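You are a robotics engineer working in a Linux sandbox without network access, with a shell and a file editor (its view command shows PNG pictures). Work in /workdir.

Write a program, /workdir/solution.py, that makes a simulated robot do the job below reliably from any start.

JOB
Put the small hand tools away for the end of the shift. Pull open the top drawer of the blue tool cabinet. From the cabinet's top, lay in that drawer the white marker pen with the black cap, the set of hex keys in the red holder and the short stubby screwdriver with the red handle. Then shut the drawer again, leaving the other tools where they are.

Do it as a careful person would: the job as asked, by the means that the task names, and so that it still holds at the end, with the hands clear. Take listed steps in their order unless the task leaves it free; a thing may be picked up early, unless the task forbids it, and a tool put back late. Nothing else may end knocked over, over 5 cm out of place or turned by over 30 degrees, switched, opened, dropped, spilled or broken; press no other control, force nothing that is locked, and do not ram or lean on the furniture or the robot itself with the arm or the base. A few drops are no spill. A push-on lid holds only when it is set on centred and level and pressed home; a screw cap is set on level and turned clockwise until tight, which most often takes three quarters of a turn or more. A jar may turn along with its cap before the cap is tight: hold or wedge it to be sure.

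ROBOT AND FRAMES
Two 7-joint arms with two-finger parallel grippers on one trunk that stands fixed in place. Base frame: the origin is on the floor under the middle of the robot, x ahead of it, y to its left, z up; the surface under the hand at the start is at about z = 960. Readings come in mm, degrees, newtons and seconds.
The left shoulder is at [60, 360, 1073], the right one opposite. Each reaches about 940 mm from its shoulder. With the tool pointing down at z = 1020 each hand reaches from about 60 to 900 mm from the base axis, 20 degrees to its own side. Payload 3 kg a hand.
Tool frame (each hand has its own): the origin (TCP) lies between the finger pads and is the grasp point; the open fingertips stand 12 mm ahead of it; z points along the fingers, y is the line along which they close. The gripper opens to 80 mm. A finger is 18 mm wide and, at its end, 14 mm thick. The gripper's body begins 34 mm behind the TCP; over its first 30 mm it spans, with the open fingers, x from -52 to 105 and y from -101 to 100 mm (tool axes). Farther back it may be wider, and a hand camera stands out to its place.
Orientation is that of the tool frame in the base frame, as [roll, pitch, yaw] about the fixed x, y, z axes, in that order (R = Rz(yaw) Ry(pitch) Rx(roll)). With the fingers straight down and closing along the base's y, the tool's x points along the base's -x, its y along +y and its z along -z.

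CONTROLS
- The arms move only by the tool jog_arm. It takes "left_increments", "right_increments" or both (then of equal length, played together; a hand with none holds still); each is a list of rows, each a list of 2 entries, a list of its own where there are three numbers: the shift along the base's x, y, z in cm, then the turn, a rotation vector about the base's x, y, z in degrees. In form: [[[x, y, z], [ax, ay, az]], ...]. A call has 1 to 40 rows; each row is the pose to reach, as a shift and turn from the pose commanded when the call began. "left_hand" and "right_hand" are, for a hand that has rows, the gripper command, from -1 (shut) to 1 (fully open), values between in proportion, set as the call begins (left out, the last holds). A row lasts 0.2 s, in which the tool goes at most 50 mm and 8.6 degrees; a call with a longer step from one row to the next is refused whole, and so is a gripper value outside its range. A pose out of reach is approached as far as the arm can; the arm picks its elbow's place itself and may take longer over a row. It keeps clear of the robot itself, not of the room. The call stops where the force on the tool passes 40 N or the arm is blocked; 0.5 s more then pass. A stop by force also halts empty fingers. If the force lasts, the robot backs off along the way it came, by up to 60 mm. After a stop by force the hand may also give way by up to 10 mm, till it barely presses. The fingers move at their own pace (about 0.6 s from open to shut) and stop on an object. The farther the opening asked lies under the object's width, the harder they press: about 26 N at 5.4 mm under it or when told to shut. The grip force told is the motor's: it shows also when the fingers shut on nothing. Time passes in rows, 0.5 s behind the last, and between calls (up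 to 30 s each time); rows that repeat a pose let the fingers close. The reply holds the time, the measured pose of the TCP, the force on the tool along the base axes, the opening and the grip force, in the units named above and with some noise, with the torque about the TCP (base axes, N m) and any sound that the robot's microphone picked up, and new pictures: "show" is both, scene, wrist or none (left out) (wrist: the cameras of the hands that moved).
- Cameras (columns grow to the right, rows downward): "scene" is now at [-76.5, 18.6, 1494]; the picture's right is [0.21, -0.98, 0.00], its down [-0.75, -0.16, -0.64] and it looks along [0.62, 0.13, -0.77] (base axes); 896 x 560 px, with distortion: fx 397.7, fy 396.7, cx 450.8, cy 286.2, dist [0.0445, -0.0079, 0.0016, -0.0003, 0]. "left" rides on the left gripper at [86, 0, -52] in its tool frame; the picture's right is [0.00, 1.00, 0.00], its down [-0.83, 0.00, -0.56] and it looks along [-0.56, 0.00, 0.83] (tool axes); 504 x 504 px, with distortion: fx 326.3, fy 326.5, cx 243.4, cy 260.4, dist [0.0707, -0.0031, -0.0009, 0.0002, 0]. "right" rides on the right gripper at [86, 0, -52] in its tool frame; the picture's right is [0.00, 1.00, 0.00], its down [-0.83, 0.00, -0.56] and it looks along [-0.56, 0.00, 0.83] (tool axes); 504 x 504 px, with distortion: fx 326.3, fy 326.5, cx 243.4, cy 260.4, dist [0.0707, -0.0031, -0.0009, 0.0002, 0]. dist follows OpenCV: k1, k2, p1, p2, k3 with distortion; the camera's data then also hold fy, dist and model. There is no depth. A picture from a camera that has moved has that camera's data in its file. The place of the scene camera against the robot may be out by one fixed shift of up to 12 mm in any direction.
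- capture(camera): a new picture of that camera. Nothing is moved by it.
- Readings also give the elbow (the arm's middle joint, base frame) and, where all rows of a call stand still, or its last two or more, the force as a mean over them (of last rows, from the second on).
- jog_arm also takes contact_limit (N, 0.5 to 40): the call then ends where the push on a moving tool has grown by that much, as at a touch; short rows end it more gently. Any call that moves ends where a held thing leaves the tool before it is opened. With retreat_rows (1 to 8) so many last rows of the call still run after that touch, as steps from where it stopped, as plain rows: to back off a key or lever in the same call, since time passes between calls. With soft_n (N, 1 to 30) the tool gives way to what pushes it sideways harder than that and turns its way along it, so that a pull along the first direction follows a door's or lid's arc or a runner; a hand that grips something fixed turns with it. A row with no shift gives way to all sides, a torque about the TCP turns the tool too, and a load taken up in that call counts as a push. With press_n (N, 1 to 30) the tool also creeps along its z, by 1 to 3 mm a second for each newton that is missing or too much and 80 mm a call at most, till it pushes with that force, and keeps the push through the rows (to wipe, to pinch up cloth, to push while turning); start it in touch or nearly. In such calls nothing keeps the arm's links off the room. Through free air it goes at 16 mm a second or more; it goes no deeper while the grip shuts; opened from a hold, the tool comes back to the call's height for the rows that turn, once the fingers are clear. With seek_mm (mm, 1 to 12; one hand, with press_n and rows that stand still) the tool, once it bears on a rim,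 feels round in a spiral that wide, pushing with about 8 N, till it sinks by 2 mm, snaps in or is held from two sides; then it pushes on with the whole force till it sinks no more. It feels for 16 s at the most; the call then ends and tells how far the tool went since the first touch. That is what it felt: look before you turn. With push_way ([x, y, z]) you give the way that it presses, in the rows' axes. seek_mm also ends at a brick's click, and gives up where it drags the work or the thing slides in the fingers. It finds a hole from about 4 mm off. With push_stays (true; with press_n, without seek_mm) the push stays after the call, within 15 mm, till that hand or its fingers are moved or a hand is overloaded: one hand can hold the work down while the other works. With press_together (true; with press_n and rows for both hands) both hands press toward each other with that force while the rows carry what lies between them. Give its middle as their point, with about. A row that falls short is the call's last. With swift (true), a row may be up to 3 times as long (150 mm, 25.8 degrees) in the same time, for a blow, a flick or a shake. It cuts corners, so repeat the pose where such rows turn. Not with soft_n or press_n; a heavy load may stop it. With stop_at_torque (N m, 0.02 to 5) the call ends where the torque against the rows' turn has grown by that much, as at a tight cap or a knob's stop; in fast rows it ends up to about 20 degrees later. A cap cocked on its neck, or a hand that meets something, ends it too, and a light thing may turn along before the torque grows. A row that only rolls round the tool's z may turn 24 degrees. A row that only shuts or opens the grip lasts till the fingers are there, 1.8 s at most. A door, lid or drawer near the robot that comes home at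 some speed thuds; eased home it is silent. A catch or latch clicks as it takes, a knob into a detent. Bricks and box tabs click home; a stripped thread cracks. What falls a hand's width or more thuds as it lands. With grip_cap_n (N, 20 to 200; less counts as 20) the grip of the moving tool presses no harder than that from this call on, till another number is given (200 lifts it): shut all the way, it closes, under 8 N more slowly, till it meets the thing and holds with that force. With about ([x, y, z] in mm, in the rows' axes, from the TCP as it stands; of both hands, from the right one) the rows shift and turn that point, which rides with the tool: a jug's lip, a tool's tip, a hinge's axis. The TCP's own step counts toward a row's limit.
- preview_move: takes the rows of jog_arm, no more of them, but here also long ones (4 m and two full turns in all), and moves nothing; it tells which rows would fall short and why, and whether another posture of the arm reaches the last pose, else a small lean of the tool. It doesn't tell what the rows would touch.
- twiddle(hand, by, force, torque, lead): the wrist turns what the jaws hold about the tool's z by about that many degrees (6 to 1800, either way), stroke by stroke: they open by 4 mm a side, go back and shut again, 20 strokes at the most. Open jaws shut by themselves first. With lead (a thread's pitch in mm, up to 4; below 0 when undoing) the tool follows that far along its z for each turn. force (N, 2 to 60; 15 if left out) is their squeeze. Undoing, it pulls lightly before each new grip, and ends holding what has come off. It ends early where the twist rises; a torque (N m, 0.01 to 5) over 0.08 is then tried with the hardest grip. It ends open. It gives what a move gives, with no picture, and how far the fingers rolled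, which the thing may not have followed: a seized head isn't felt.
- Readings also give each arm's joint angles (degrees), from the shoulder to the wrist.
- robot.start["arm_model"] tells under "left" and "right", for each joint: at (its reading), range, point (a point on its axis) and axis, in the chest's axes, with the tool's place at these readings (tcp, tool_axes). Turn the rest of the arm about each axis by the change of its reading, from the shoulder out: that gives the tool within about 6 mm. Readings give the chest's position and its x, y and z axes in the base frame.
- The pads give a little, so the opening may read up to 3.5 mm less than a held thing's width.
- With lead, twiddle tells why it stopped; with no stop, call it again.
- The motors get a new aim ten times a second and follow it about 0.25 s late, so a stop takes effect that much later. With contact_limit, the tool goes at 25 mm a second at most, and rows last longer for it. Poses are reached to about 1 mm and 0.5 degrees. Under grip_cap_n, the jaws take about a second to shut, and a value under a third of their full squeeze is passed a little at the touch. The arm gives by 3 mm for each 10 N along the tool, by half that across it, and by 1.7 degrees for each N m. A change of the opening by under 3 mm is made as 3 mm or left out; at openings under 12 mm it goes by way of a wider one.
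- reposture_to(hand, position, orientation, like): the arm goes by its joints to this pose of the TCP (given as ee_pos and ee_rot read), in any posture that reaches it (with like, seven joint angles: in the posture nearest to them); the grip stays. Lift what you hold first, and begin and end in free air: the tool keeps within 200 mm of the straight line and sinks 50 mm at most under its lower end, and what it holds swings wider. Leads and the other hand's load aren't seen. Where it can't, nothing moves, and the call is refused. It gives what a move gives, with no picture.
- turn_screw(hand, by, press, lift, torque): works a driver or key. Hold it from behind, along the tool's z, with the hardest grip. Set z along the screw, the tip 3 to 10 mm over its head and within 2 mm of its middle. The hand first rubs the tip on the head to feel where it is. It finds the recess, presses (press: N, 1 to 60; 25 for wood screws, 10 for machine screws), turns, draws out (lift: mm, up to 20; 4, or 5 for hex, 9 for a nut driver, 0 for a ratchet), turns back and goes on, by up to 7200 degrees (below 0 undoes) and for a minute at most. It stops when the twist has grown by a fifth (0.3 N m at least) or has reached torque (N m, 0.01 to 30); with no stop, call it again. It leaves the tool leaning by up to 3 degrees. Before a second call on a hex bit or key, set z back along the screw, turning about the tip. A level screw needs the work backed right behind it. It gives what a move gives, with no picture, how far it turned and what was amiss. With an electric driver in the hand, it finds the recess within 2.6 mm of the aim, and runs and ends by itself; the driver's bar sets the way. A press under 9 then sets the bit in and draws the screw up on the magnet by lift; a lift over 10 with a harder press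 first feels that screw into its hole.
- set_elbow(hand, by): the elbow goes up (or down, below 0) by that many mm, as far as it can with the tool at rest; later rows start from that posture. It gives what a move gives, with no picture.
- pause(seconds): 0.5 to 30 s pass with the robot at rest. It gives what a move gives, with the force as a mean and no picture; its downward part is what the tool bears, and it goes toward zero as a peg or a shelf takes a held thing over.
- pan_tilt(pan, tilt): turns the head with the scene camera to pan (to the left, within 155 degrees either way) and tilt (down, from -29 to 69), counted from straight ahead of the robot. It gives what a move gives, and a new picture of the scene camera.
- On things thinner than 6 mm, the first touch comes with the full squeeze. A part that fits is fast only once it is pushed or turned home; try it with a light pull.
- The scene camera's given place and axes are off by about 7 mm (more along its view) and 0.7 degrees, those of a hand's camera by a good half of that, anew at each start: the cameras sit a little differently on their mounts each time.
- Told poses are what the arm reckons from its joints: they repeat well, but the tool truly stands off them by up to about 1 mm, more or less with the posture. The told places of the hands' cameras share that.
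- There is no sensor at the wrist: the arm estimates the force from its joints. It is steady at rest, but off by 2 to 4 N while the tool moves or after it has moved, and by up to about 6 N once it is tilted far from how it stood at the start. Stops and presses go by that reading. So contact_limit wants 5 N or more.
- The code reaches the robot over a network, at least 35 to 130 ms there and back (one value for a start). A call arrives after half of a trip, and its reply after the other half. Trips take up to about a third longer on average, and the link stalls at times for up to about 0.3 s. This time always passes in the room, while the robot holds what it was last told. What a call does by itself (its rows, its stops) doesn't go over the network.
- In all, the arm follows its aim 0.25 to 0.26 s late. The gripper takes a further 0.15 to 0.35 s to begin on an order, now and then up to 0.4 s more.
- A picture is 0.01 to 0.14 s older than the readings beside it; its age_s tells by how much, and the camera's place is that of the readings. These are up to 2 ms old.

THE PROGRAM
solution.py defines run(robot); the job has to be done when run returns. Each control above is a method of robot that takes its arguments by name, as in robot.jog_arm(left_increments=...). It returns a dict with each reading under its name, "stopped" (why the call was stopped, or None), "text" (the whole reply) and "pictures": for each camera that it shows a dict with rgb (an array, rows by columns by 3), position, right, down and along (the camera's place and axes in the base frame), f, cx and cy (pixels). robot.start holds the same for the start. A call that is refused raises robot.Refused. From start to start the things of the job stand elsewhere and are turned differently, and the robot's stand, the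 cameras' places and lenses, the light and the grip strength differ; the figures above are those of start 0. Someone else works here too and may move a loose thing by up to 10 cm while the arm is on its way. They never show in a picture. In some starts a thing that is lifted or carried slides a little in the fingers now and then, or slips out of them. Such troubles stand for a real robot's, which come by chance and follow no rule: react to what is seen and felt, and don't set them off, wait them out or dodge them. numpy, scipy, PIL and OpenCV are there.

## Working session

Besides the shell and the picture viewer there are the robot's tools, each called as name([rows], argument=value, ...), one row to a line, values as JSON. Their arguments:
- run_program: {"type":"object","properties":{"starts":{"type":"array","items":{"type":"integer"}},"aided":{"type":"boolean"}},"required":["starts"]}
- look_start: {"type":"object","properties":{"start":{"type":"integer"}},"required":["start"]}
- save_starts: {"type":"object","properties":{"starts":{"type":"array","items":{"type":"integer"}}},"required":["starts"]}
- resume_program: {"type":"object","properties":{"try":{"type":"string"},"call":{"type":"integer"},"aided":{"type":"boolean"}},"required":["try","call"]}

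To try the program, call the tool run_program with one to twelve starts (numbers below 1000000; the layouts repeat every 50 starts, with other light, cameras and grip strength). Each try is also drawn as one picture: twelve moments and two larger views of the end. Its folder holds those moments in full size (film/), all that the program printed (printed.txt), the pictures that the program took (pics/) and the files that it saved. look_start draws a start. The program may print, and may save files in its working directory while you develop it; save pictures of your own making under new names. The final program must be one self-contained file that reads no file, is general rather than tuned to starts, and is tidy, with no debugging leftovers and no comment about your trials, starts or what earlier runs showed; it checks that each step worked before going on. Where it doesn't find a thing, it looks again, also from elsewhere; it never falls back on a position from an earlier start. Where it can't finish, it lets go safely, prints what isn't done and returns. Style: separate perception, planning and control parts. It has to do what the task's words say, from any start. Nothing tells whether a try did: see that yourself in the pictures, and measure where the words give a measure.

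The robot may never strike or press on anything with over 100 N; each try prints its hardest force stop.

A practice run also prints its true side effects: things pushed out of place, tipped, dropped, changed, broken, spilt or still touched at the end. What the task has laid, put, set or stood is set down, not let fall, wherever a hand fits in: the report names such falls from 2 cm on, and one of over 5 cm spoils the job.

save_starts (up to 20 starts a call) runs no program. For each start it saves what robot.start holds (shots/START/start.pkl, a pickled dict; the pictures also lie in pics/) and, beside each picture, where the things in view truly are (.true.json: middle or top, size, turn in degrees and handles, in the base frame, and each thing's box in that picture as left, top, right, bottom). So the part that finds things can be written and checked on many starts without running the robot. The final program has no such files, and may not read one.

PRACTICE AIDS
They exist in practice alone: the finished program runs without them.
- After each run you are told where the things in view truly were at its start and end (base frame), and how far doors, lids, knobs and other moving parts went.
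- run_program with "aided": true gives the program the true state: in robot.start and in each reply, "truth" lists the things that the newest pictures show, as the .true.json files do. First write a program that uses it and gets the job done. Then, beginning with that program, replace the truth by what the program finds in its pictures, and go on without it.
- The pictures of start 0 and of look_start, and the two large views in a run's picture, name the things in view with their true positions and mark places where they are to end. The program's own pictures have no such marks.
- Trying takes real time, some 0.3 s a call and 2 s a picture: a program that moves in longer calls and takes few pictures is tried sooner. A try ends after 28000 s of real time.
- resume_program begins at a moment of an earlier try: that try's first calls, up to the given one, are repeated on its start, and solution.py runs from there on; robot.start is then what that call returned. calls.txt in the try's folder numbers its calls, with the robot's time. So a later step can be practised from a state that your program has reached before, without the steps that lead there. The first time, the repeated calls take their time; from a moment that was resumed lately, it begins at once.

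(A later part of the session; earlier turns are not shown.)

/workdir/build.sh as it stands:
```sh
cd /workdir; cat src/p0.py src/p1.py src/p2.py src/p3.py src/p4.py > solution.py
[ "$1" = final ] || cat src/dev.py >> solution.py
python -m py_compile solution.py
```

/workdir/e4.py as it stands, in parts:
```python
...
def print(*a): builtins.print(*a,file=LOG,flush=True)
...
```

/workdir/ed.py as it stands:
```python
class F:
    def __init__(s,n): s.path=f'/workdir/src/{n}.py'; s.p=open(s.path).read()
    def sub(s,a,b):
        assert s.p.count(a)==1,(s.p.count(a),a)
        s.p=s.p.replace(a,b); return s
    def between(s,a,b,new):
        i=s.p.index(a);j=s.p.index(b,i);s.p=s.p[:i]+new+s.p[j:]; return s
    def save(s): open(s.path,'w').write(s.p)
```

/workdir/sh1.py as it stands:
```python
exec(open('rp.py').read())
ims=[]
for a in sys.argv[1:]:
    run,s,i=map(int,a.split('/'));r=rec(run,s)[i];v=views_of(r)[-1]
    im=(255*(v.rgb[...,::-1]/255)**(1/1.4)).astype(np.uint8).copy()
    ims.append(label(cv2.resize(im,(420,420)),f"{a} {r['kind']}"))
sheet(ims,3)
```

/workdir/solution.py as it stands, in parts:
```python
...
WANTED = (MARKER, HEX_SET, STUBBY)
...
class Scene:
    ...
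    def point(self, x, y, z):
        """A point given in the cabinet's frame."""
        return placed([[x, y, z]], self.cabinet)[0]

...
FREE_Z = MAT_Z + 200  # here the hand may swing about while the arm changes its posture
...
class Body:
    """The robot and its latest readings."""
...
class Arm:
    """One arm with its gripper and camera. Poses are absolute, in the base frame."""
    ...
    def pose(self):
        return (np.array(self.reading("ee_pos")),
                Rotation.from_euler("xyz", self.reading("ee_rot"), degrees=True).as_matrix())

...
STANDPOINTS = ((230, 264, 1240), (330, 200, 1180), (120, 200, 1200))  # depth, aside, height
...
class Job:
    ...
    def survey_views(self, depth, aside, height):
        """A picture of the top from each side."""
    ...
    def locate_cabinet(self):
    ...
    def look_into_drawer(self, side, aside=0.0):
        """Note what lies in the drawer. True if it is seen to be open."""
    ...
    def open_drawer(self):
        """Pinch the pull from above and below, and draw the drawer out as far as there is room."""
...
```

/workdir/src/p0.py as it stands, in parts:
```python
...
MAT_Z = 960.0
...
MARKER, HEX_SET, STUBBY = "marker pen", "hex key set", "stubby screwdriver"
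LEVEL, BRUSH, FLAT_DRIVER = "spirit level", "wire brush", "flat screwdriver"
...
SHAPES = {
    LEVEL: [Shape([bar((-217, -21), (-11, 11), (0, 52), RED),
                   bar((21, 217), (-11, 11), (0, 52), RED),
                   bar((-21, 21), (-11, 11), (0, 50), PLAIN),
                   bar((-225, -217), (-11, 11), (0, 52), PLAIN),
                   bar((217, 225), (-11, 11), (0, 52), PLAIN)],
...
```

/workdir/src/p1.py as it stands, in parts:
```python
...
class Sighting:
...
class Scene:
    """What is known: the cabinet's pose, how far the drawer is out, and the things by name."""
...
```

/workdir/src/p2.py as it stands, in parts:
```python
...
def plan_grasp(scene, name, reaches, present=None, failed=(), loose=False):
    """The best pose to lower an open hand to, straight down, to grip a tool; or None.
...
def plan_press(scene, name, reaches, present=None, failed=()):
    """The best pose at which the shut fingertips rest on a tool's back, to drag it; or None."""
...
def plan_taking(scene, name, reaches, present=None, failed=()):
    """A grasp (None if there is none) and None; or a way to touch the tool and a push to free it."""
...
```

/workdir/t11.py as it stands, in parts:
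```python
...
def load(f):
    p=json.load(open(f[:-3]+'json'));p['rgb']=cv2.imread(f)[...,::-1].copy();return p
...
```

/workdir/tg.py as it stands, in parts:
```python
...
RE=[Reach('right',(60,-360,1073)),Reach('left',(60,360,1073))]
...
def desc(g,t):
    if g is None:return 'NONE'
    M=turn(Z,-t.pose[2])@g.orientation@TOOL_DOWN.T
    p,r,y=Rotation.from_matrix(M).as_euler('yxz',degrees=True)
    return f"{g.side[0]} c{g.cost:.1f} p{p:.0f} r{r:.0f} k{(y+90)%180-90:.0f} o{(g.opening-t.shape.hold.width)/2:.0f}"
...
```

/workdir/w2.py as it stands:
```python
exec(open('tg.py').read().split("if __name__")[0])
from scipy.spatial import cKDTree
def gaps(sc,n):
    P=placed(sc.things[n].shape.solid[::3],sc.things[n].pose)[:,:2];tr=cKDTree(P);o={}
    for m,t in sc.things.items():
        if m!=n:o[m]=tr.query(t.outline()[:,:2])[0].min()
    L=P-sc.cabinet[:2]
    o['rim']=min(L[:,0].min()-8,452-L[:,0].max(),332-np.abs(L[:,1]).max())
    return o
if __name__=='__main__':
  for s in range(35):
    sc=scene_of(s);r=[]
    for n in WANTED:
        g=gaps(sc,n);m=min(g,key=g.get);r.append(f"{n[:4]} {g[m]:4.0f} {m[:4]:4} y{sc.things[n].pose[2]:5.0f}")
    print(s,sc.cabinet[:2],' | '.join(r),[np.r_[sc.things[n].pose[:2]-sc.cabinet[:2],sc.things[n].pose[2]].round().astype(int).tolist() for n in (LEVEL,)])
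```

View /workdir/runs/030_start116/film.png

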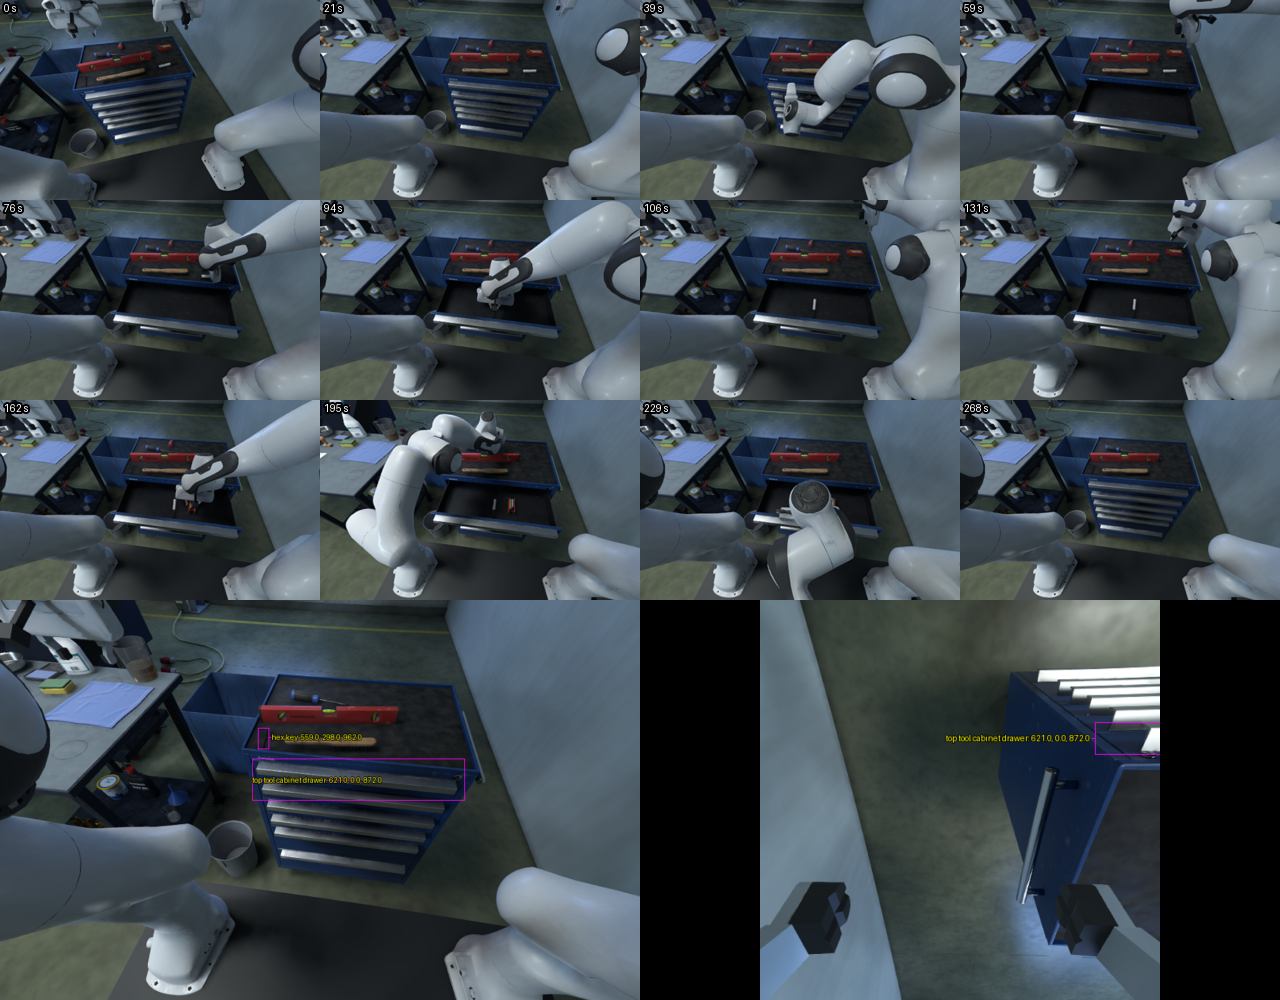

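```bash
cd /workdir && sed -n '/^BOT9/,$p' runs/030_start103/log.txt | grep -vE "^  #|^STRAIGHTEN" | cut -c1-190; python sh1.py 030/103/10 030/103/14 030/103/21
```

```text
BOT9 stub True m0.74 s1.00 d[0, 1, 2] e[0, -1]
LAY_DOWN
SEE10 update drawer 243 hex  e[-2, 2, 0] m0.87 | stub:- | mark e[-2, 3, -1] m0.84 0.1s cab [440.2, 50.1, -0.2]
SEEK stubby screwdriver
SEE11 update drawer 243 hex  e[-2, 2, -1] m0.88 | stub:- | mark e[0, 3, -1] m0.84 0.1s cab [440.2, 50.1, -0.2]
SEE12 survey top spir e[-4, 1, 180] m0.92 | wire e[1, 3, 1] m0.86 s0.7 | stub:- | flat e[-3, -1, 0] m0.81 2.0s cab [440.2, 50.1, -0.2]
SEE13 update drawer 243 hex  e[0, 1, 0] m0.81 | stub:- | mark e[0, 4, 0] m0.69 0.1s cab [440.2, 50.1, -0.2]
SEE14 survey top spir e[-1, -1, 180] m0.91 | wire e[1, 3, 1] m0.86 s0.7 | stub:- | flat e[-1, -1, -1] m0.80 1.8s cab [440.2, 50.1, -0.2]
SEE15 update drawer 244 hex  e[-1, 2, -1] m0.95 | stub:- | mark e[-2, 3, 0] m0.92 0.1s cab [440.2, 50.1, -0.2]
SEE16 survey top spir e[-1, -1, 180] m0.91 | wire e[0, 3, 0] m0.95 | stub:- | flat e[-1, -1, -1] m0.80 1.7s cab [440.2, 50.1, -0.2]
FAULT it was not found
PUT_BACK
PUT_AWAY stubby screwdriver
SEEK stubby screwdriver
SEE17 update drawer 243 hex  e[-2, 2, 0] m0.88 | stub:- | mark e[-1, 3, -1] m0.81 0.1s cab [440.2, 50.1, -0.2]
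SEE18 survey top spir e[-3, 2, 180] m0.92 | wire e[1, 4, 1] m0.87 s0.7 | stub:- | flat e[-3, -1, 0] m0.82 1.3s cab [440.2, 50.1, -0.2]
SEE19 update drawer 243 hex  e[-3, 1, -1] m0.83 | stub:- | mark e[-2, 5, -1] m0.69 0.1s cab [440.2, 50.1, -0.2]
SEE20 survey top spir e[0, 0, 180] m0.91 | wire e[1, 4, 1] m0.87 s0.7 | stub:- | flat e[-2, -1, -1] m0.80 1.4s cab [440.2, 50.1, -0.2]
SEE21 update drawer 244 hex  e[0, 2, -1] m0.95 | stub e[4, 1, 5] m0.65 s0.5 u1.3 | mark e[0, 3, 0] m0.92 0.1s cab [440.2, 50.1, -0.2]
PLAN NONE
FAULT no hand can get at it
PUT_BACK
SHUT_DRAWER
PUT_BACK
PUT_BACK
```

View /workdir/v/a.png

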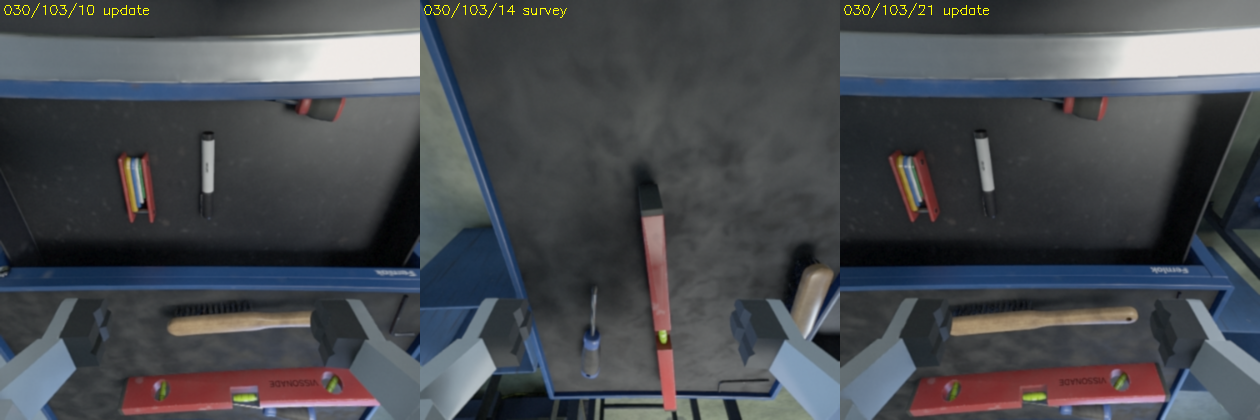

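```bash
cd /workdir && python - <<'E'
from ed import F
f=F('p4')
f.sub('''STANDPOINTS = ((230, 264, 1240), (330, 200, 1180), (120, 200, 1200))  # depth, aside, height
''','''STANDPOINTS = ((230, 264, 1240), (330, 200, 1180), (120, 200, 1200))  # depth, aside, height
DRAWER_STANDPOINTS = ((112, 70), (112, -70), (10, 0))  # to see behind its panel and under the top
''')
f.sub('''    def look_into_drawer(self, side, aside=0.0):''','''    def look_into_drawer(self, side, depth=45.0, aside=0.0):''')
f.sub('self.scene.point(45 - self.scene.opening, aside, FREE_Z + 10)','self.scene.point(depth - self.scene.opening, aside, FREE_Z + 10)')
f.sub('''        for standpoint, aside in zip(STANDPOINTS, (0, -90, 90)):
            if name not in self.scene.things:
                self.look_into_drawer("right", aside)''','''        for over_drawer, over_top in zip(DRAWER_STANDPOINTS, STANDPOINTS):
            if name not in self.scene.things:
                self.look_into_drawer("right", *over_drawer)''')
f.sub('self.survey_views(*standpoint)','self.survey_views(*over_top)')
f.sub('self.look_into_drawer("right", -90)','self.look_into_drawer("right", aside=-90)')
f.save()
E
sh build.sh; cat >> solution.py <<'E'
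def run(robot):
    job = Job.__new__(Job)
    job.body = Body(robot); job.body.readings = {**_pickle.load(open('/workdir/shots/3/start.pkl','rb')), **robot.start} if 'arm_model' not in robot.start else dict(robot.start)
    job.arms = {side: Arm(job.body, side) for side in ("left", "right")}
    job.reaches = [arm.reach for arm in job.arms.values()]; job.carry=None; job.failures=[]; job.troubles={}
    job.locate_cabinet(); job.open_drawer()
    for sp in DRAWER_STANDPOINTS:
        for n in WANTED: job.scene.things.pop(n, None)
        job.look_into_drawer('right', *sp)
    print({n: (t.pose.round().tolist(), t.support) for n, t in job.scene.things.items() if n in WANTED})
E
tail -3 runs/030_start103/calls.txt | cut -c1-150
```

```text
140 356.4 s jog_arm
141 360.8 s jog_arm
142 363.5 s reposture_to
```

resume_program(try="runs/030_start103", call=142, aided=true)

```text
start 103: the program ran to its end; ended at 426 s after 26 calls; force stops 0; side effects: none; picture: runs/031_start103/film.png
truly, at the start (base frame, mm): top tool cabinet drawer middle [571.0, 50.0, 872.0], slid to 0.0 (shut 0.0, open 375.0); marker pen middle [525.0, -191.0, 969.0], turned -39.0 degrees; hex key set middle [670.0, -176.0, 974.0], turned 86.0 degrees; stubby screwdriver middle [853.0, -249.0, 976.0], turned -38.0 degrees; spirit level middle [688.0, 118.0, 986.0], turned -83.0 degrees; wire brush middle [488.0, 126.0, 980.0], turned -83.0 degrees; hex key middle [509.0, 348.0, 962.0], turned 7.0 degrees; flat screwdriver middle [797.0, 162.0, 975.0], turned -95.0 degrees; second tool cabinet drawer middle [571.0, 50.0, 779.0], slid to 0.0 (shut 0.0, open 375.0)
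truly, at the end (base frame, mm): top tool cabinet drawer middle [326.0, 50.0, 872.0], slid to 245.6 (shut 0.0, open 375.0); marker pen middle [333.0, 51.0, 861.0], turned 0.0 degrees; top tool cabinet drawer inside top [415.0, 50.0, 852.0], turned -90.0 degrees; hex key set middle [346.0, -51.0, 866.0], turned 0.0 degrees; stubby screwdriver middle [224.0, 168.0, 866.0], turned -104.0 degrees; wire brush middle [488.0, 126.0, 980.0], turned -83.0 degrees; hex key middle [509.0, 348.0, 962.0], turned 7.0 degrees
truly, parts that move: top tool cabinet drawer slides from 0 (shut) to 375 (open) mm: 0 at the start, 0 to 246.2 on the way, 245.6 at the end; second tool cabinet drawer slides from 0 (shut) to 375 (open) mm: 0 at the start, 0 to 0 on the way, 0 at the end; third tool cabinet drawer slides from 0 (shut) to 375 (open) mm: 0 at the start, 0 to 0 on the way, 0 at the end; fourth tool cabinet drawer slides from 0 (shut) to 375 (open) mm: 0 at the start, 0 to 0 on the way, 0 at the end
{'hex key set': ([343.0, -49.0, -1.0], 852.0), 'marker pen': ([330.0, 54.0, 360.0], 852.0)}
```

```bash
cd /workdir && grep -E "^SEE.*drawer" runs/031_start103/log.txt | cut -c1-160; python sh1.py 031/103/2 031/103/3 031/103/4
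```

```text
SEE1 update drawer 241 hex  e[-3, 1, -1] m0.89 | stub:- 0.4s cab [437.6, 49.3, -0.2]
SEE2 update drawer 241 hex  e[-1, 1, 0] m0.95 | stub e[2, 0, 8] m0.63 s0.9 | mark e[-1, 4, 1] m0.87 u1.7 0.6s cab [437.6, 49.3, -0.2]
SEE3 update drawer 241 hex  e[-3, 0, -1] m0.93 | stub e[2, 2, 10] m0.94 s0.7 | mark e[-1, 3, 1] m0.56 0.4s cab [437.6, 49.3, -0.2]
SEE4 update drawer 242 hex  e[-3, 2, -1] m0.87 | stub:- | mark e[-3, 3, 0] m0.88 u1.4 0.2s cab [437.6, 49.3, -0.2]
```

View /workdir/v/a.png

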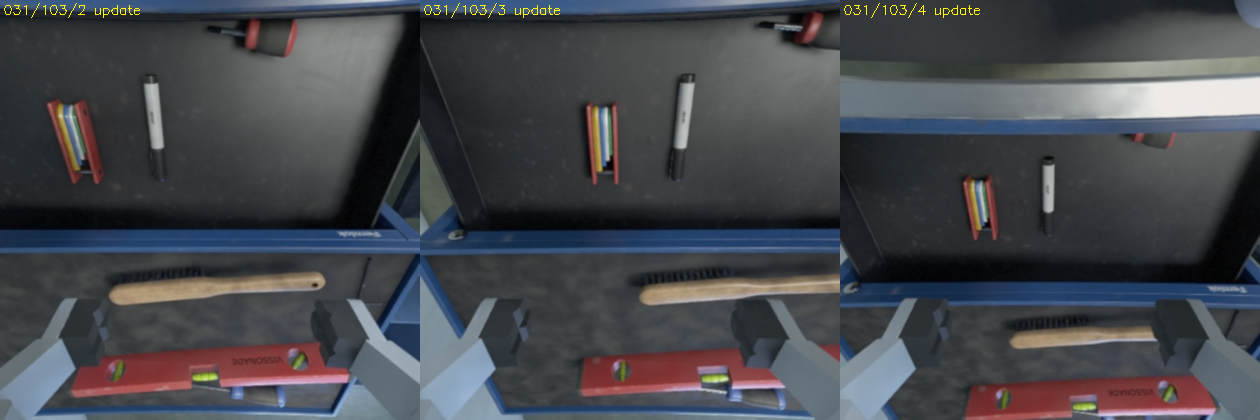

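```bash
cd /workdir && sh build.sh final && grep -nE "truth|open\(|pickle|log\(|print\(" solution.py; tail -8 solution.py; md5sum solution.py; cp solution.py v/final_a.py
```

```text
359:        shade = np.log(rgb.mean(axis=2) + 8)
647:                odds += sign * np.clip(np.log(streaks / 0.01 + 1e-6), -1.2, 1.5)
1241:            self.shades.append(np.log(view.grey + 8))
1638:    print("Not done: " + "; ".join(undone) if undone else "The three tools are in the shut drawer.")
        return undone


def run(robot):
    job = Job(robot)
    job.do()
    undone = job.left_undone()
    print("Not done: " + "; ".join(undone) if undone else "The three tools are in the shut drawer.")
26b350f1f2451cd37b2a7cd48707ff85  solution.py
```

run_program(starts=[35,36,37,38,39,40,41,42,43,44], aided=false)

```text
start 35: the program ran to its end; ended at 376 s after 166 calls; force stops 0; side effects: none; picture: runs/032_start35/film.png
truly, at the start (base frame, mm): top tool cabinet drawer middle [621.0, 0.0, 872.0], slid to 0.0 (shut 0.0, open 375.0); marker pen middle [652.0, -231.0, 969.0], turned 94.0 degrees; hex key set middle [735.0, -231.0, 974.0], turned 152.0 degrees; stubby screwdriver middle [907.0, -165.0, 976.0], turned -94.0 degrees; wire brush middle [538.0, 76.0, 980.0], turned -82.0 degrees; spirit level middle [691.0, 99.0, 986.0], turned -83.0 degrees; hex key middle [559.0, 298.0, 962.0], turned 7.0 degrees; flat screwdriver middle [801.0, 143.0, 975.0], turned -95.0 degrees
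truly, at the end (base frame, mm): top tool cabinet drawer middle [621.0, 0.0, 872.0], slid to -0.0 (shut 0.0, open 375.0); marker pen middle [637.0, -2.0, 861.0], turned 0.0 degrees; hex key set middle [650.0, -101.0, 866.0], turned -180.0 degrees; stubby screwdriver middle [599.0, 99.0, 869.0], turned 179.0 degrees; hex key middle [559.0, 298.0, 962.0], turned 7.0 degrees
truly, parts that move: top tool cabinet drawer slides from 0 (shut) to 375 (open) mm: 0 at the start, 0 to 248.9 on the way, -0 at the end; second tool cabinet drawer slides from 0 (shut) to 375 (open) mm: 0 at the start, 0 to 0 on the way, 0 at the end; third tool cabinet drawer slides from 0 (shut) to 375 (open) mm: 0 at the start, 0 to 0 on the way, 0 at the end; fourth tool cabinet drawer slides from 0 (shut) to 375 (open) mm: 0 at the start, 0 to 0 on the way, 0 at the end
The three tools are in the shut drawer.

start 36: the program ran to its end; ended at 209 s after 89 calls; force stops 0; side effects: none; picture: runs/032_start36/film.png
truly, at the start (base frame, mm): top tool cabinet drawer middle [521.0, 50.0, 872.0], slid to 0.0 (shut 0.0, open 375.0); marker pen middle [444.0, -174.0, 969.0], turned 74.0 degrees; hex key set middle [681.0, -222.0, 974.0], turned -157.0 degrees; stubby screwdriver middle [671.0, -39.0, 976.0], turned 144.0 degrees; flat screwdriver middle [677.0, 193.0, 975.0], turned -95.0 degrees; spirit level middle [568.0, 149.0, 986.0], turned -83.0 degrees; wire brush middle [438.0, 126.0, 980.0], turned -82.0 degrees; hex key middle [459.0, 348.0, 962.0], turned 7.0 degrees; second tool cabinet drawer middle [521.0, 50.0, 779.0], slid to 0.0 (shut 0.0, open 375.0)
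truly, at the end (base frame, mm): top tool cabinet drawer middle [521.0, 50.0, 872.0], slid to -0.0 (shut 0.0, open 375.0); marker pen middle [497.0, 53.0, 861.0], turned 1.0 degrees; hex key set middle [500.0, -18.0, 866.0], turned -180.0 degrees; stubby screwdriver middle [475.0, -105.0, 869.0], turned -180.0 degrees; hex key middle [459.0, 348.0, 962.0], turned 7.0 degrees
truly, parts that move: top tool cabinet drawer slides from 0 (shut) to 375 (open) mm: 0 at the start, 0 to 197.2 on the way, -0 at the end; second tool cabinet drawer slides from 0 (shut) to 375 (open) mm: 0 at the start, 0 to 0 on the way, 0 at the end; third tool cabinet drawer slides from 0 (shut) to 375 (open) mm: 0 at the start, 0 to 0 on the way, 0 at the end; fourth tool cabinet drawer slides from 0 (shut) to 375 (open) mm: 0 at the start, 0 to 0 on the way, 0 at the end
The three tools are in the shut drawer.

start 37: the program ran to its end; ended at 278 s after 104 calls; force stops 0; side effects: none; picture: runs/032_start37/film.png
truly, at the start (base frame, mm): top tool cabinet drawer middle [621.0, 100.0, 872.0], slid to 0.0 (shut 0.0, open 375.0); marker pen middle [600.0, -141.0, 969.0], turned -179.0 degrees; hex key set middle [717.0, -79.0, 974.0], turned 174.0 degrees; stubby screwdriver middle [868.0, 54.0, 976.0], turned 90.0 degrees; hex key middle [559.0, 398.0, 962.0], turned 7.0 degrees; wire brush middle [538.0, 176.0, 980.0], turned -83.0 degrees; spirit level middle [707.0, 199.0, 986.0], turned -83.0 degrees; flat screwdriver middle [817.0, 243.0, 975.0], turned -95.0 degrees
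truly, at the end (base frame, mm): top tool cabinet drawer middle [621.0, 100.0, 872.0], slid to -0.0 (shut 0.0, open 375.0); stubby screwdriver middle [598.0, 240.0, 861.0], turned 170.0 degrees; hex key middle [559.0, 398.0, 962.0], turned 7.0 degrees
truly, parts that move: top tool cabinet drawer slides from 0 (shut) to 375 (open) mm: 0 at the start, 0 to 249.3 on the way, -0 at the end; second tool cabinet drawer slides from 0 (shut) to 375 (open) mm: 0 at the start, 0 to 0 on the way, 0 at the end; third tool cabinet drawer slides from 0 (shut) to 375 (open) mm: 0 at the start, 0 to 0 on the way, 0 at the end; fourth tool cabinet drawer slides from 0 (shut) to 375 (open) mm: 0 at the start, 0 to 0 on the way, 0 at the end
The three tools are in the shut drawer.

start 38: the program ran to its end; ended at 240 s after 99 calls; force stops 0; side effects: none; picture: runs/032_start38/film.png
truly, at the start (base frame, mm): top tool cabinet drawer middle [571.0, 50.0, 872.0], slid to 0.0 (shut 0.0, open 375.0); marker pen middle [532.0, -94.0, 969.0], turned -90.0 degrees; hex key set middle [816.0, -195.0, 974.0], turned 175.0 degrees; stubby screwdriver middle [676.0, -130.0, 976.0], turned -147.0 degrees; spirit level middle [615.0, 149.0, 986.0], turned -83.0 degrees; wire brush middle [488.0, 126.0, 980.0], turned -83.0 degrees; hex key middle [509.0, 348.0, 962.0], turned 7.0 degrees; flat screwdriver middle [725.0, 193.0, 975.0], turned -95.0 degrees
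truly, at the end (base frame, mm): top tool cabinet drawer middle [571.0, 50.0, 872.0], slid to -0.0 (shut 0.0, open 375.0); marker pen middle [577.0, 30.0, 861.0], turned 0.0 degrees; hex key set middle [559.0, 132.0, 866.0], turned 0.0 degrees; stubby screwdriver middle [577.0, -74.0, 869.0], turned -179.0 degrees; hex key middle [509.0, 348.0, 962.0], turned 7.0 degrees
truly, parts that move: top tool cabinet drawer slides from 0 (shut) to 375 (open) mm: 0 at the start, 0 to 246 on the way, -0 at the end; second tool cabinet drawer slides from 0 (shut) to 375 (open) mm: 0 at the start, 0 to 0 on the way, 0 at the end; third tool cabinet drawer slides from 0 (shut) to 375 (open) mm: 0 at the start, 0 to 0 on the way, 0 at the end; fourth tool cabinet drawer slides from 0 (shut) to 375 (open) mm: 0 at the start, 0 to 0 on the way, 0 at the end
The three tools are in the shut drawer.

start 39: the program ran to its end; ended at 240 s after 97 calls; force stops 0; side effects: none; picture: runs/032_start39/film.png
truly, at the start (base frame, mm): top tool cabinet drawer middle [621.0, 50.0, 872.0], slid to 0.0 (shut 0.0, open 375.0); marker pen middle [576.0, -254.0, 969.0], turned 167.0 degrees; hex key set middle [858.0, -179.0, 974.0], turned 157.0 degrees; stubby screwdriver middle [737.0, -186.0, 976.0], turned 84.0 degrees; wire brush middle [538.0, 126.0, 980.0], turned -82.0 degrees; spirit level middle [713.0, 149.0, 986.0], turned -83.0 degrees; hex key middle [559.0, 348.0, 962.0], turned 7.0 degrees; flat screwdriver middle [822.0, 193.0, 975.0], turned -95.0 degrees
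truly, at the end (base frame, mm): top tool cabinet drawer middle [621.0, 50.0, 872.0], slid to -0.0 (shut 0.0, open 375.0); marker pen middle [617.0, 50.0, 861.0], turned 0.0 degrees; hex key set middle [607.0, -51.0, 866.0], turned 0.0 degrees; stubby screwdriver middle [605.0, 153.0, 869.0], turned -1.0 degrees; hex key middle [559.0, 348.0, 962.0], turned 7.0 degrees
truly, parts that move: top tool cabinet drawer slides from 0 (shut) to 375 (open) mm: 0 at the start, 0 to 249.9 on the way, -0 at the end; second tool cabinet drawer slides from 0 (shut) to 375 (open) mm: 0 at the start, 0 to 0 on the way, 0 at the end; third tool cabinet drawer slides from 0 (shut) to 375 (open) mm: 0 at the start, 0 to 0 on the way, 0 at the end; fourth tool cabinet drawer slides from 0 (shut) to 375 (open) mm: 0 at the start, 0 to 0 on the way, 0 at the end
The three tools are in the shut drawer.

start 40: the program ran to its end; ended at 223 s after 96 calls; force stops 0; side effects: none; picture: runs/032_start40/film.png
truly, at the start (base frame, mm): top tool cabinet drawer middle [571.0, 100.0, 872.0], slid to 0.0 (shut 0.0, open 375.0); marker pen middle [523.0, -124.0, 969.0], turned -20.0 degrees; hex key set middle [655.0, -137.0, 974.0], turned 108.0 degrees; stubby screwdriver middle [799.0, -157.0, 976.0], turned -79.0 degrees; hex key middle [509.0, 398.0, 962.0], turned 7.0 degrees; wire brush middle [488.0, 176.0, 980.0], turned -83.0 degrees; spirit level middle [688.0, 165.0, 986.0], turned -83.0 degrees; flat screwdriver middle [797.0, 209.0, 975.0], turned -95.0 degrees
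truly, at the end (base frame, mm): top tool cabinet drawer middle [571.0, 100.0, 872.0], slid to -0.0 (shut 0.0, open 375.0); marker pen middle [576.0, 99.0, 861.0], turned -1.0 degrees; hex key set middle [560.0, -2.0, 866.0], turned 0.0 degrees; stubby screwdriver middle [555.0, 202.0, 869.0], turned 1.0 degrees; hex key middle [509.0, 398.0, 962.0], turned 7.0 degrees
truly, parts that move: top tool cabinet drawer slides from 0 (shut) to 375 (open) mm: 0 at the start, 0 to 247.3 on the way, -0 at the end; second tool cabinet drawer slides from 0 (shut) to 375 (open) mm: 0 at the start, 0 to 0 on the way, 0 at the end; third tool cabinet drawer slides from 0 (shut) to 375 (open) mm: 0 at the start, 0 to 0 on the way, 0 at the end; fourth tool cabinet drawer slides from 0 (shut) to 375 (open) mm: 0 at the start, 0 to 0 on the way, 0 at the end
The three tools are in the shut drawer.

start 41: the program ran to its end; ended at 365 s after 151 calls; force stops 0; side effects: none; picture: runs/032_start41/film.png
truly, at the start (base frame, mm): top tool cabinet drawer middle [571.0, 150.0, 872.0], slid to 0.0 (shut 0.0, open 375.0); marker pen middle [582.0, -56.0, 969.0], turned -117.0 degrees; hex key set middle [717.0, -117.0, 974.0], turned 1.0 degrees; stubby screwdriver middle [870.0, -30.0, 976.0], turned 90.0 degrees; wire brush middle [488.0, 226.0, 980.0], turned -83.0 degrees; spirit level middle [688.0, 226.0, 986.0], turned -83.0 degrees; hex key middle [509.0, 448.0, 962.0], turned 7.0 degrees; flat screwdriver middle [797.0, 270.0, 975.0], turned -95.0 degrees
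truly, at the end (base frame, mm): top tool cabinet drawer middle [571.0, 150.0, 872.0], slid to -0.0 (shut 0.0, open 375.0); stubby screwdriver middle [555.0, 252.0, 861.0], turned 179.0 degrees; hex key middle [509.0, 448.0, 962.0], turned 7.0 degrees
truly, parts that move: top tool cabinet drawer slides from 0 (shut) to 375 (open) mm: 0 at the start, 0 to 247.8 on the way, -0 at the end; second tool cabinet drawer slides from 0 (shut) to 375 (open) mm: 0 at the start, 0 to 0 on the way, 0 at the end; third tool cabinet drawer slides from 0 (shut) to 375 (open) mm: 0 at the start, 0 to 0 on the way, 0 at the end; fourth tool cabinet drawer slides from 0 (shut) to 375 (open) mm: 0 at the start, 0 to 0 on the way, 0 at the end
The three tools are in the shut drawer.

start 42: the program ran to its end; ended at 199 s after 78 calls; force stops 0; side effects: none; picture: runs/032_start42/film.png
truly, at the start (base frame, mm): top tool cabinet drawer middle [621.0, 50.0, 872.0], slid to 0.0 (shut 0.0, open 375.0); marker pen middle [561.0, -183.0, 969.0], turned -129.0 degrees; hex key set middle [854.0, -141.0, 974.0], turned -133.0 degrees; stubby screwdriver middle [895.0, -30.0, 976.0], turned -166.0 degrees; wire brush middle [538.0, 126.0, 980.0], turned -83.0 degrees; hex key middle [559.0, 348.0, 962.0], turned 7.0 degrees; spirit level middle [761.0, 149.0, 986.0], turned -83.0 degrees; flat screwdriver middle [870.0, 193.0, 975.0], turned -95.0 degrees
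truly, at the end (base frame, mm): top tool cabinet drawer middle [621.0, 50.0, 872.0], slid to -0.0 (shut 0.0, open 375.0); marker pen middle [624.0, 51.0, 861.0], turned 179.0 degrees; hex key set middle [661.0, 131.0, 866.0], turned 180.0 degrees; stubby screwdriver middle [895.0, -30.0, 976.0], turned -166.0 degrees; hex key middle [559.0, 348.0, 962.0], turned 7.0 degrees
truly, parts that move: top tool cabinet drawer slides from 0 (shut) to 375 (open) mm: 0 at the start, 0 to 249 on the way, -0 at the end; second tool cabinet drawer slides from 0 (shut) to 375 (open) mm: 0 at the start, 0 to 0 on the way, 0 at the end; third tool cabinet drawer slides from 0 (shut) to 375 (open) mm: 0 at the start, 0 to 0 on the way, 0 at the end; fourth tool cabinet drawer slides from 0 (shut) to 375 (open) mm: 0 at the start, 0 to 0 on the way, 0 at the end
Not done: the stubby screwdriver is not in the drawer (no hand can get at it)

start 43: the program ran to its end; ended at 252 s after 100 calls; force stops 0; side effects: none; picture: runs/032_start43/film.png
truly, at the start (base frame, mm): top tool cabinet drawer middle [521.0, 0.0, 872.0], slid to 0.0 (shut 0.0, open 375.0); marker pen middle [512.0, -267.0, 969.0], turned -60.0 degrees; hex key set middle [648.0, -273.0, 974.0], turned -144.0 degrees; stubby screwdriver middle [775.0, 153.0, 976.0], turned 96.0 degrees; spirit level middle [589.0, 99.0, 986.0], turned -83.0 degrees; hex key middle [459.0, 298.0, 962.0], turned 7.0 degrees; flat screwdriver middle [698.0, 143.0, 975.0], turned -95.0 degrees; wire brush middle [438.0, 76.0, 980.0], turned -82.0 degrees
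truly, at the end (base frame, mm): top tool cabinet drawer middle [521.0, 0.0, 872.0], slid to -0.0 (shut 0.0, open 375.0); marker pen middle [504.0, 1.0, 861.0], turned 0.0 degrees; hex key set middle [492.0, 87.0, 866.0], turned 180.0 degrees; stubby screwdriver middle [481.0, -66.0, 869.0], turned -179.0 degrees; hex key middle [459.0, 298.0, 962.0], turned 7.0 degrees
truly, parts that move: top tool cabinet drawer slides from 0 (shut) to 375 (open) mm: 0 at the start, 0 to 197.2 on the way, -0 at the end; second tool cabinet drawer slides from 0 (shut) to 375 (open) mm: 0 at the start, 0 to 0 on the way, 0 at the end; third tool cabinet drawer slides from 0 (shut) to 375 (open) mm: 0 at the start, 0 to 0 on the way, 0 at the end; fourth tool cabinet drawer slides from 0 (shut) to 375 (open) mm: 0 at the start, 0 to 0 on the way, 0 at the end
The three tools are in the shut drawer.

start 44: the program ran to its end; ended at 302 s after 123 calls; force stops 0; side effects: none; picture: runs/032_start44/film.png
truly, at the start (base frame, mm): top tool cabinet drawer middle [571.0, 50.0, 872.0], slid to 0.0 (shut 0.0, open 375.0); marker pen middle [615.0, 7.0, 969.0], turned 64.0 degrees; hex key set middle [836.0, -172.0, 974.0], turned -160.0 degrees; stubby screwdriver middle [859.0, 22.0, 976.0], turned 117.0 degrees; hex key middle [509.0, 348.0, 962.0], turned 7.0 degrees; spirit level middle [715.0, 149.0, 986.0], turned -83.0 degrees; wire brush middle [488.0, 126.0, 980.0], turned -83.0 degrees; flat screwdriver middle [824.0, 193.0, 975.0], turned -95.0 degrees
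truly, at the end (base frame, mm): top tool cabinet drawer middle [571.0, 50.0, 872.0], slid to -0.0 (shut 0.0, open 375.0); marker pen middle [588.0, 52.0, 860.0], turned 0.0 degrees; hex key set middle [592.0, -48.0, 866.0], turned -1.0 degrees; stubby screwdriver middle [563.0, 143.0, 869.0], turned -34.0 degrees; hex key middle [509.0, 348.0, 962.0], turned 7.0 degrees
truly, parts that move: top tool cabinet drawer slides from 0 (shut) to 375 (open) mm: 0 at the start, 0 to 249.9 on the way, -0 at the end; second tool cabinet drawer slides from 0 (shut) to 375 (open) mm: 0 at the start, 0 to 0 on the way, 0 at the end; third tool cabinet drawer slides from 0 (shut) to 375 (open) mm: 0 at the start, 0 to 0 on the way, 0 at the end; fourth tool cabinet drawer slides from 0 (shut) to 375 (open) mm: 0 at the start, 0 to 0 on the way, 0 at the end
The three tools are in the shut drawer.
```

```bash
cd /workdir && cat > last.py <<'E'
import sys,glob,cv2,numpy as np
ims=[]
for d in sorted(glob.glob(f'runs/{sys.argv[1]}_start*'),key=lambda d:int(d.split('start')[1])):
    f=sorted(p for p in glob.glob(d+'/pics/*.png') if 'scene' not in p)[-1]
    im=cv2.imread(f);im=(255*(im/255.)**(1/1.4)).astype(np.uint8)
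    im=cv2.resize(im,(315,315));cv2.putText(im,d.split('_')[1]+' '+f.split('/')[-1][:-4],(4,14),0,0.45,(0,255,255),1);ims.append(im)
while len(ims)%4: ims.append(ims[0]*0)
cv2.imwrite('v/a.png',np.vstack([np.hstack(ims[i:i+4]) for i in range(0,len(ims),4)]))
E
python last.py 032
```

```text
(no output)
```

View /workdir/v/a.png

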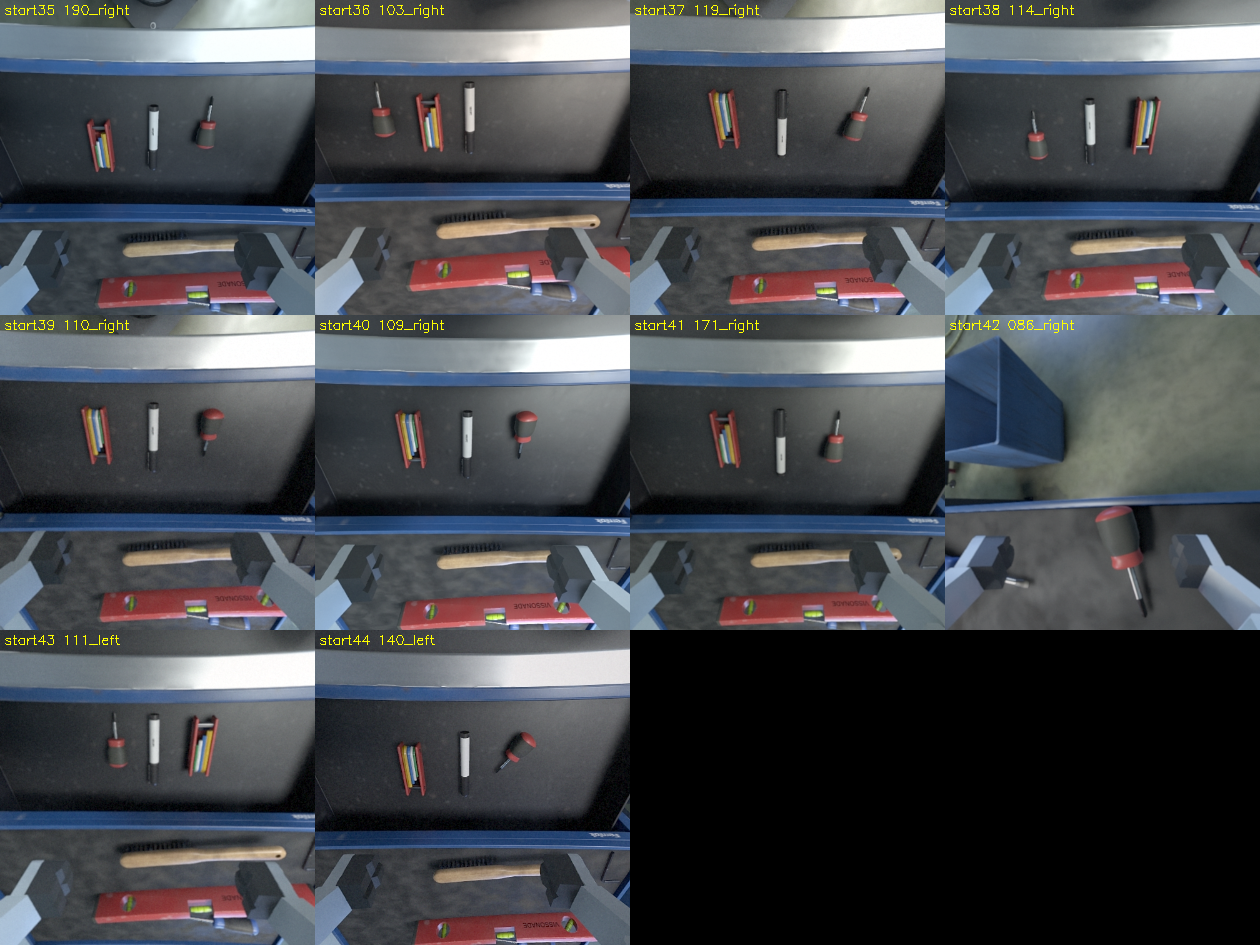

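View /workdir/runs/032_start42/film.png

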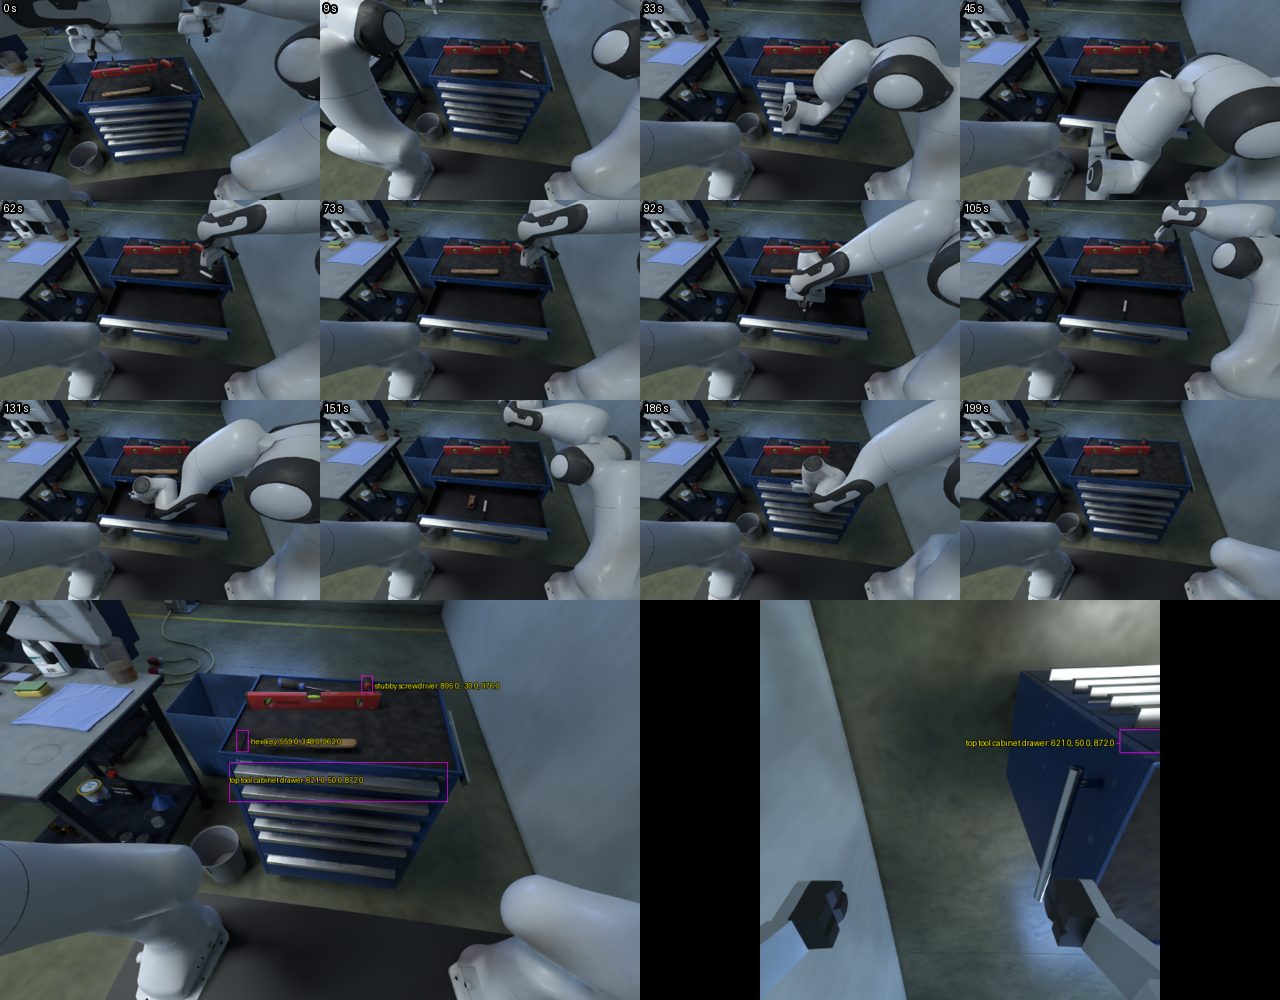

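```bash
cd /workdir && cat > w7.py <<'E'
exec(open('w2.py').read().split("if __name__=='__main__':\n  for s in range(35)")[0])
def s42(dx=0,dy=0,dyaw=0):
    P={STUBBY:(895+dx,-30+dy,-166+dyaw),BRUSH:(538,126,-83),LEVEL:(761,149,-83),FLAT_DRIVER:(870,193,-95)}
    return Scene(np.array([491.,50,0]),248,{n:Sighting(SHAPES[n][0],np.array(p,float),MAT_Z) for n,p in P.items()})
if __name__=='__main__':
  for d in ((0,0,0),(-4,0,0),(3,0,0),(3,3,-5),(0,0,8),(-15,0,0),(-30,0,0),(-50,0,0),(0,-40,0),(-20,-60,0)):
    sc=s42(*d);t=sc.things[STUBBY]
    pr=plan_press(sc,STUBBY,RE);g,p=plan_taking(sc,STUBBY,RE)
    print(d,'grasp',desc(plan_grasp(sc,STUBBY,RE),t),'| loose',desc(plan_grasp(sc,STUBBY,RE,loose=True),t),'| press',desc(pr,t),'| take',desc(g,t),None if p is None else p.round())
E
python w7.py
```

```text
(0, 0, 0) grasp NONE | loose NONE | press r c5.1 p56 r0 k0 o-18 | take NONE None
(-4, 0, 0) grasp NONE | loose r c11.1 p42 r-24 k-12 o10 | press r c4.9 p56 r0 k0 o-18 | take r c11.1 p42 r-24 k-12 o10 [  2. -60.  -0.]
(3, 0, 0) grasp NONE | loose NONE | press r c5.3 p56 r0 k0 o-18 | take r c5.3 p56 r0 k0 o-18 [-10. -17.   0.]
(3, 3, -5) grasp NONE | loose NONE | press r c5.4 p56 r0 k0 o-18 | take r c5.4 p56 r0 k0 o-18 [-12. -16.   0.]
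(0, 0, 8) grasp NONE | loose NONE | press r c5.3 p56 r0 k-15 o-18 | take r c5.3 p56 r0 k-15 o-18 [ -8. -18.   0.]
(-15, 0, 0) grasp r c8.1 p42 r-6 k12 o14 | loose r c5.5 p42 r-6 k0 o14 | press r c4.6 p49 r0 k0 o-18 | take r c8.1 p42 r-6 k12 o14 None
(-30, 0, 0) grasp r c10.3 p35 r0 k0 o14 | loose r c4.9 p35 r0 k0 o14 | press r c4.3 p42 r0 k0 o-18 | take r c4.9 p35 r0 k0 o14 [ 15. -58.   0.]
(-50, 0, 0) grasp NONE | loose r c9.0 p35 r-6 k12 o14 | press r c4.6 p35 r0 k0 o-18 | take r c9.0 p35 r-6 k12 o14 [ 26. -54.  -0.]
(0, -40, 0) grasp r c7.5 p42 r0 k0 o14 | loose r c5.1 p42 r0 k0 o14 | press r c4.3 p56 r0 k0 o-18 | take r c7.5 p42 r0 k0 o14 None
(-20, -60, 0) grasp r c3.9 p35 r0 k0 o14 | loose r c3.2 p42 r0 k0 o14 | press r c3.6 p42 r0 k0 o-18 | take r c3.9 p35 r0 k0 o14 None
```

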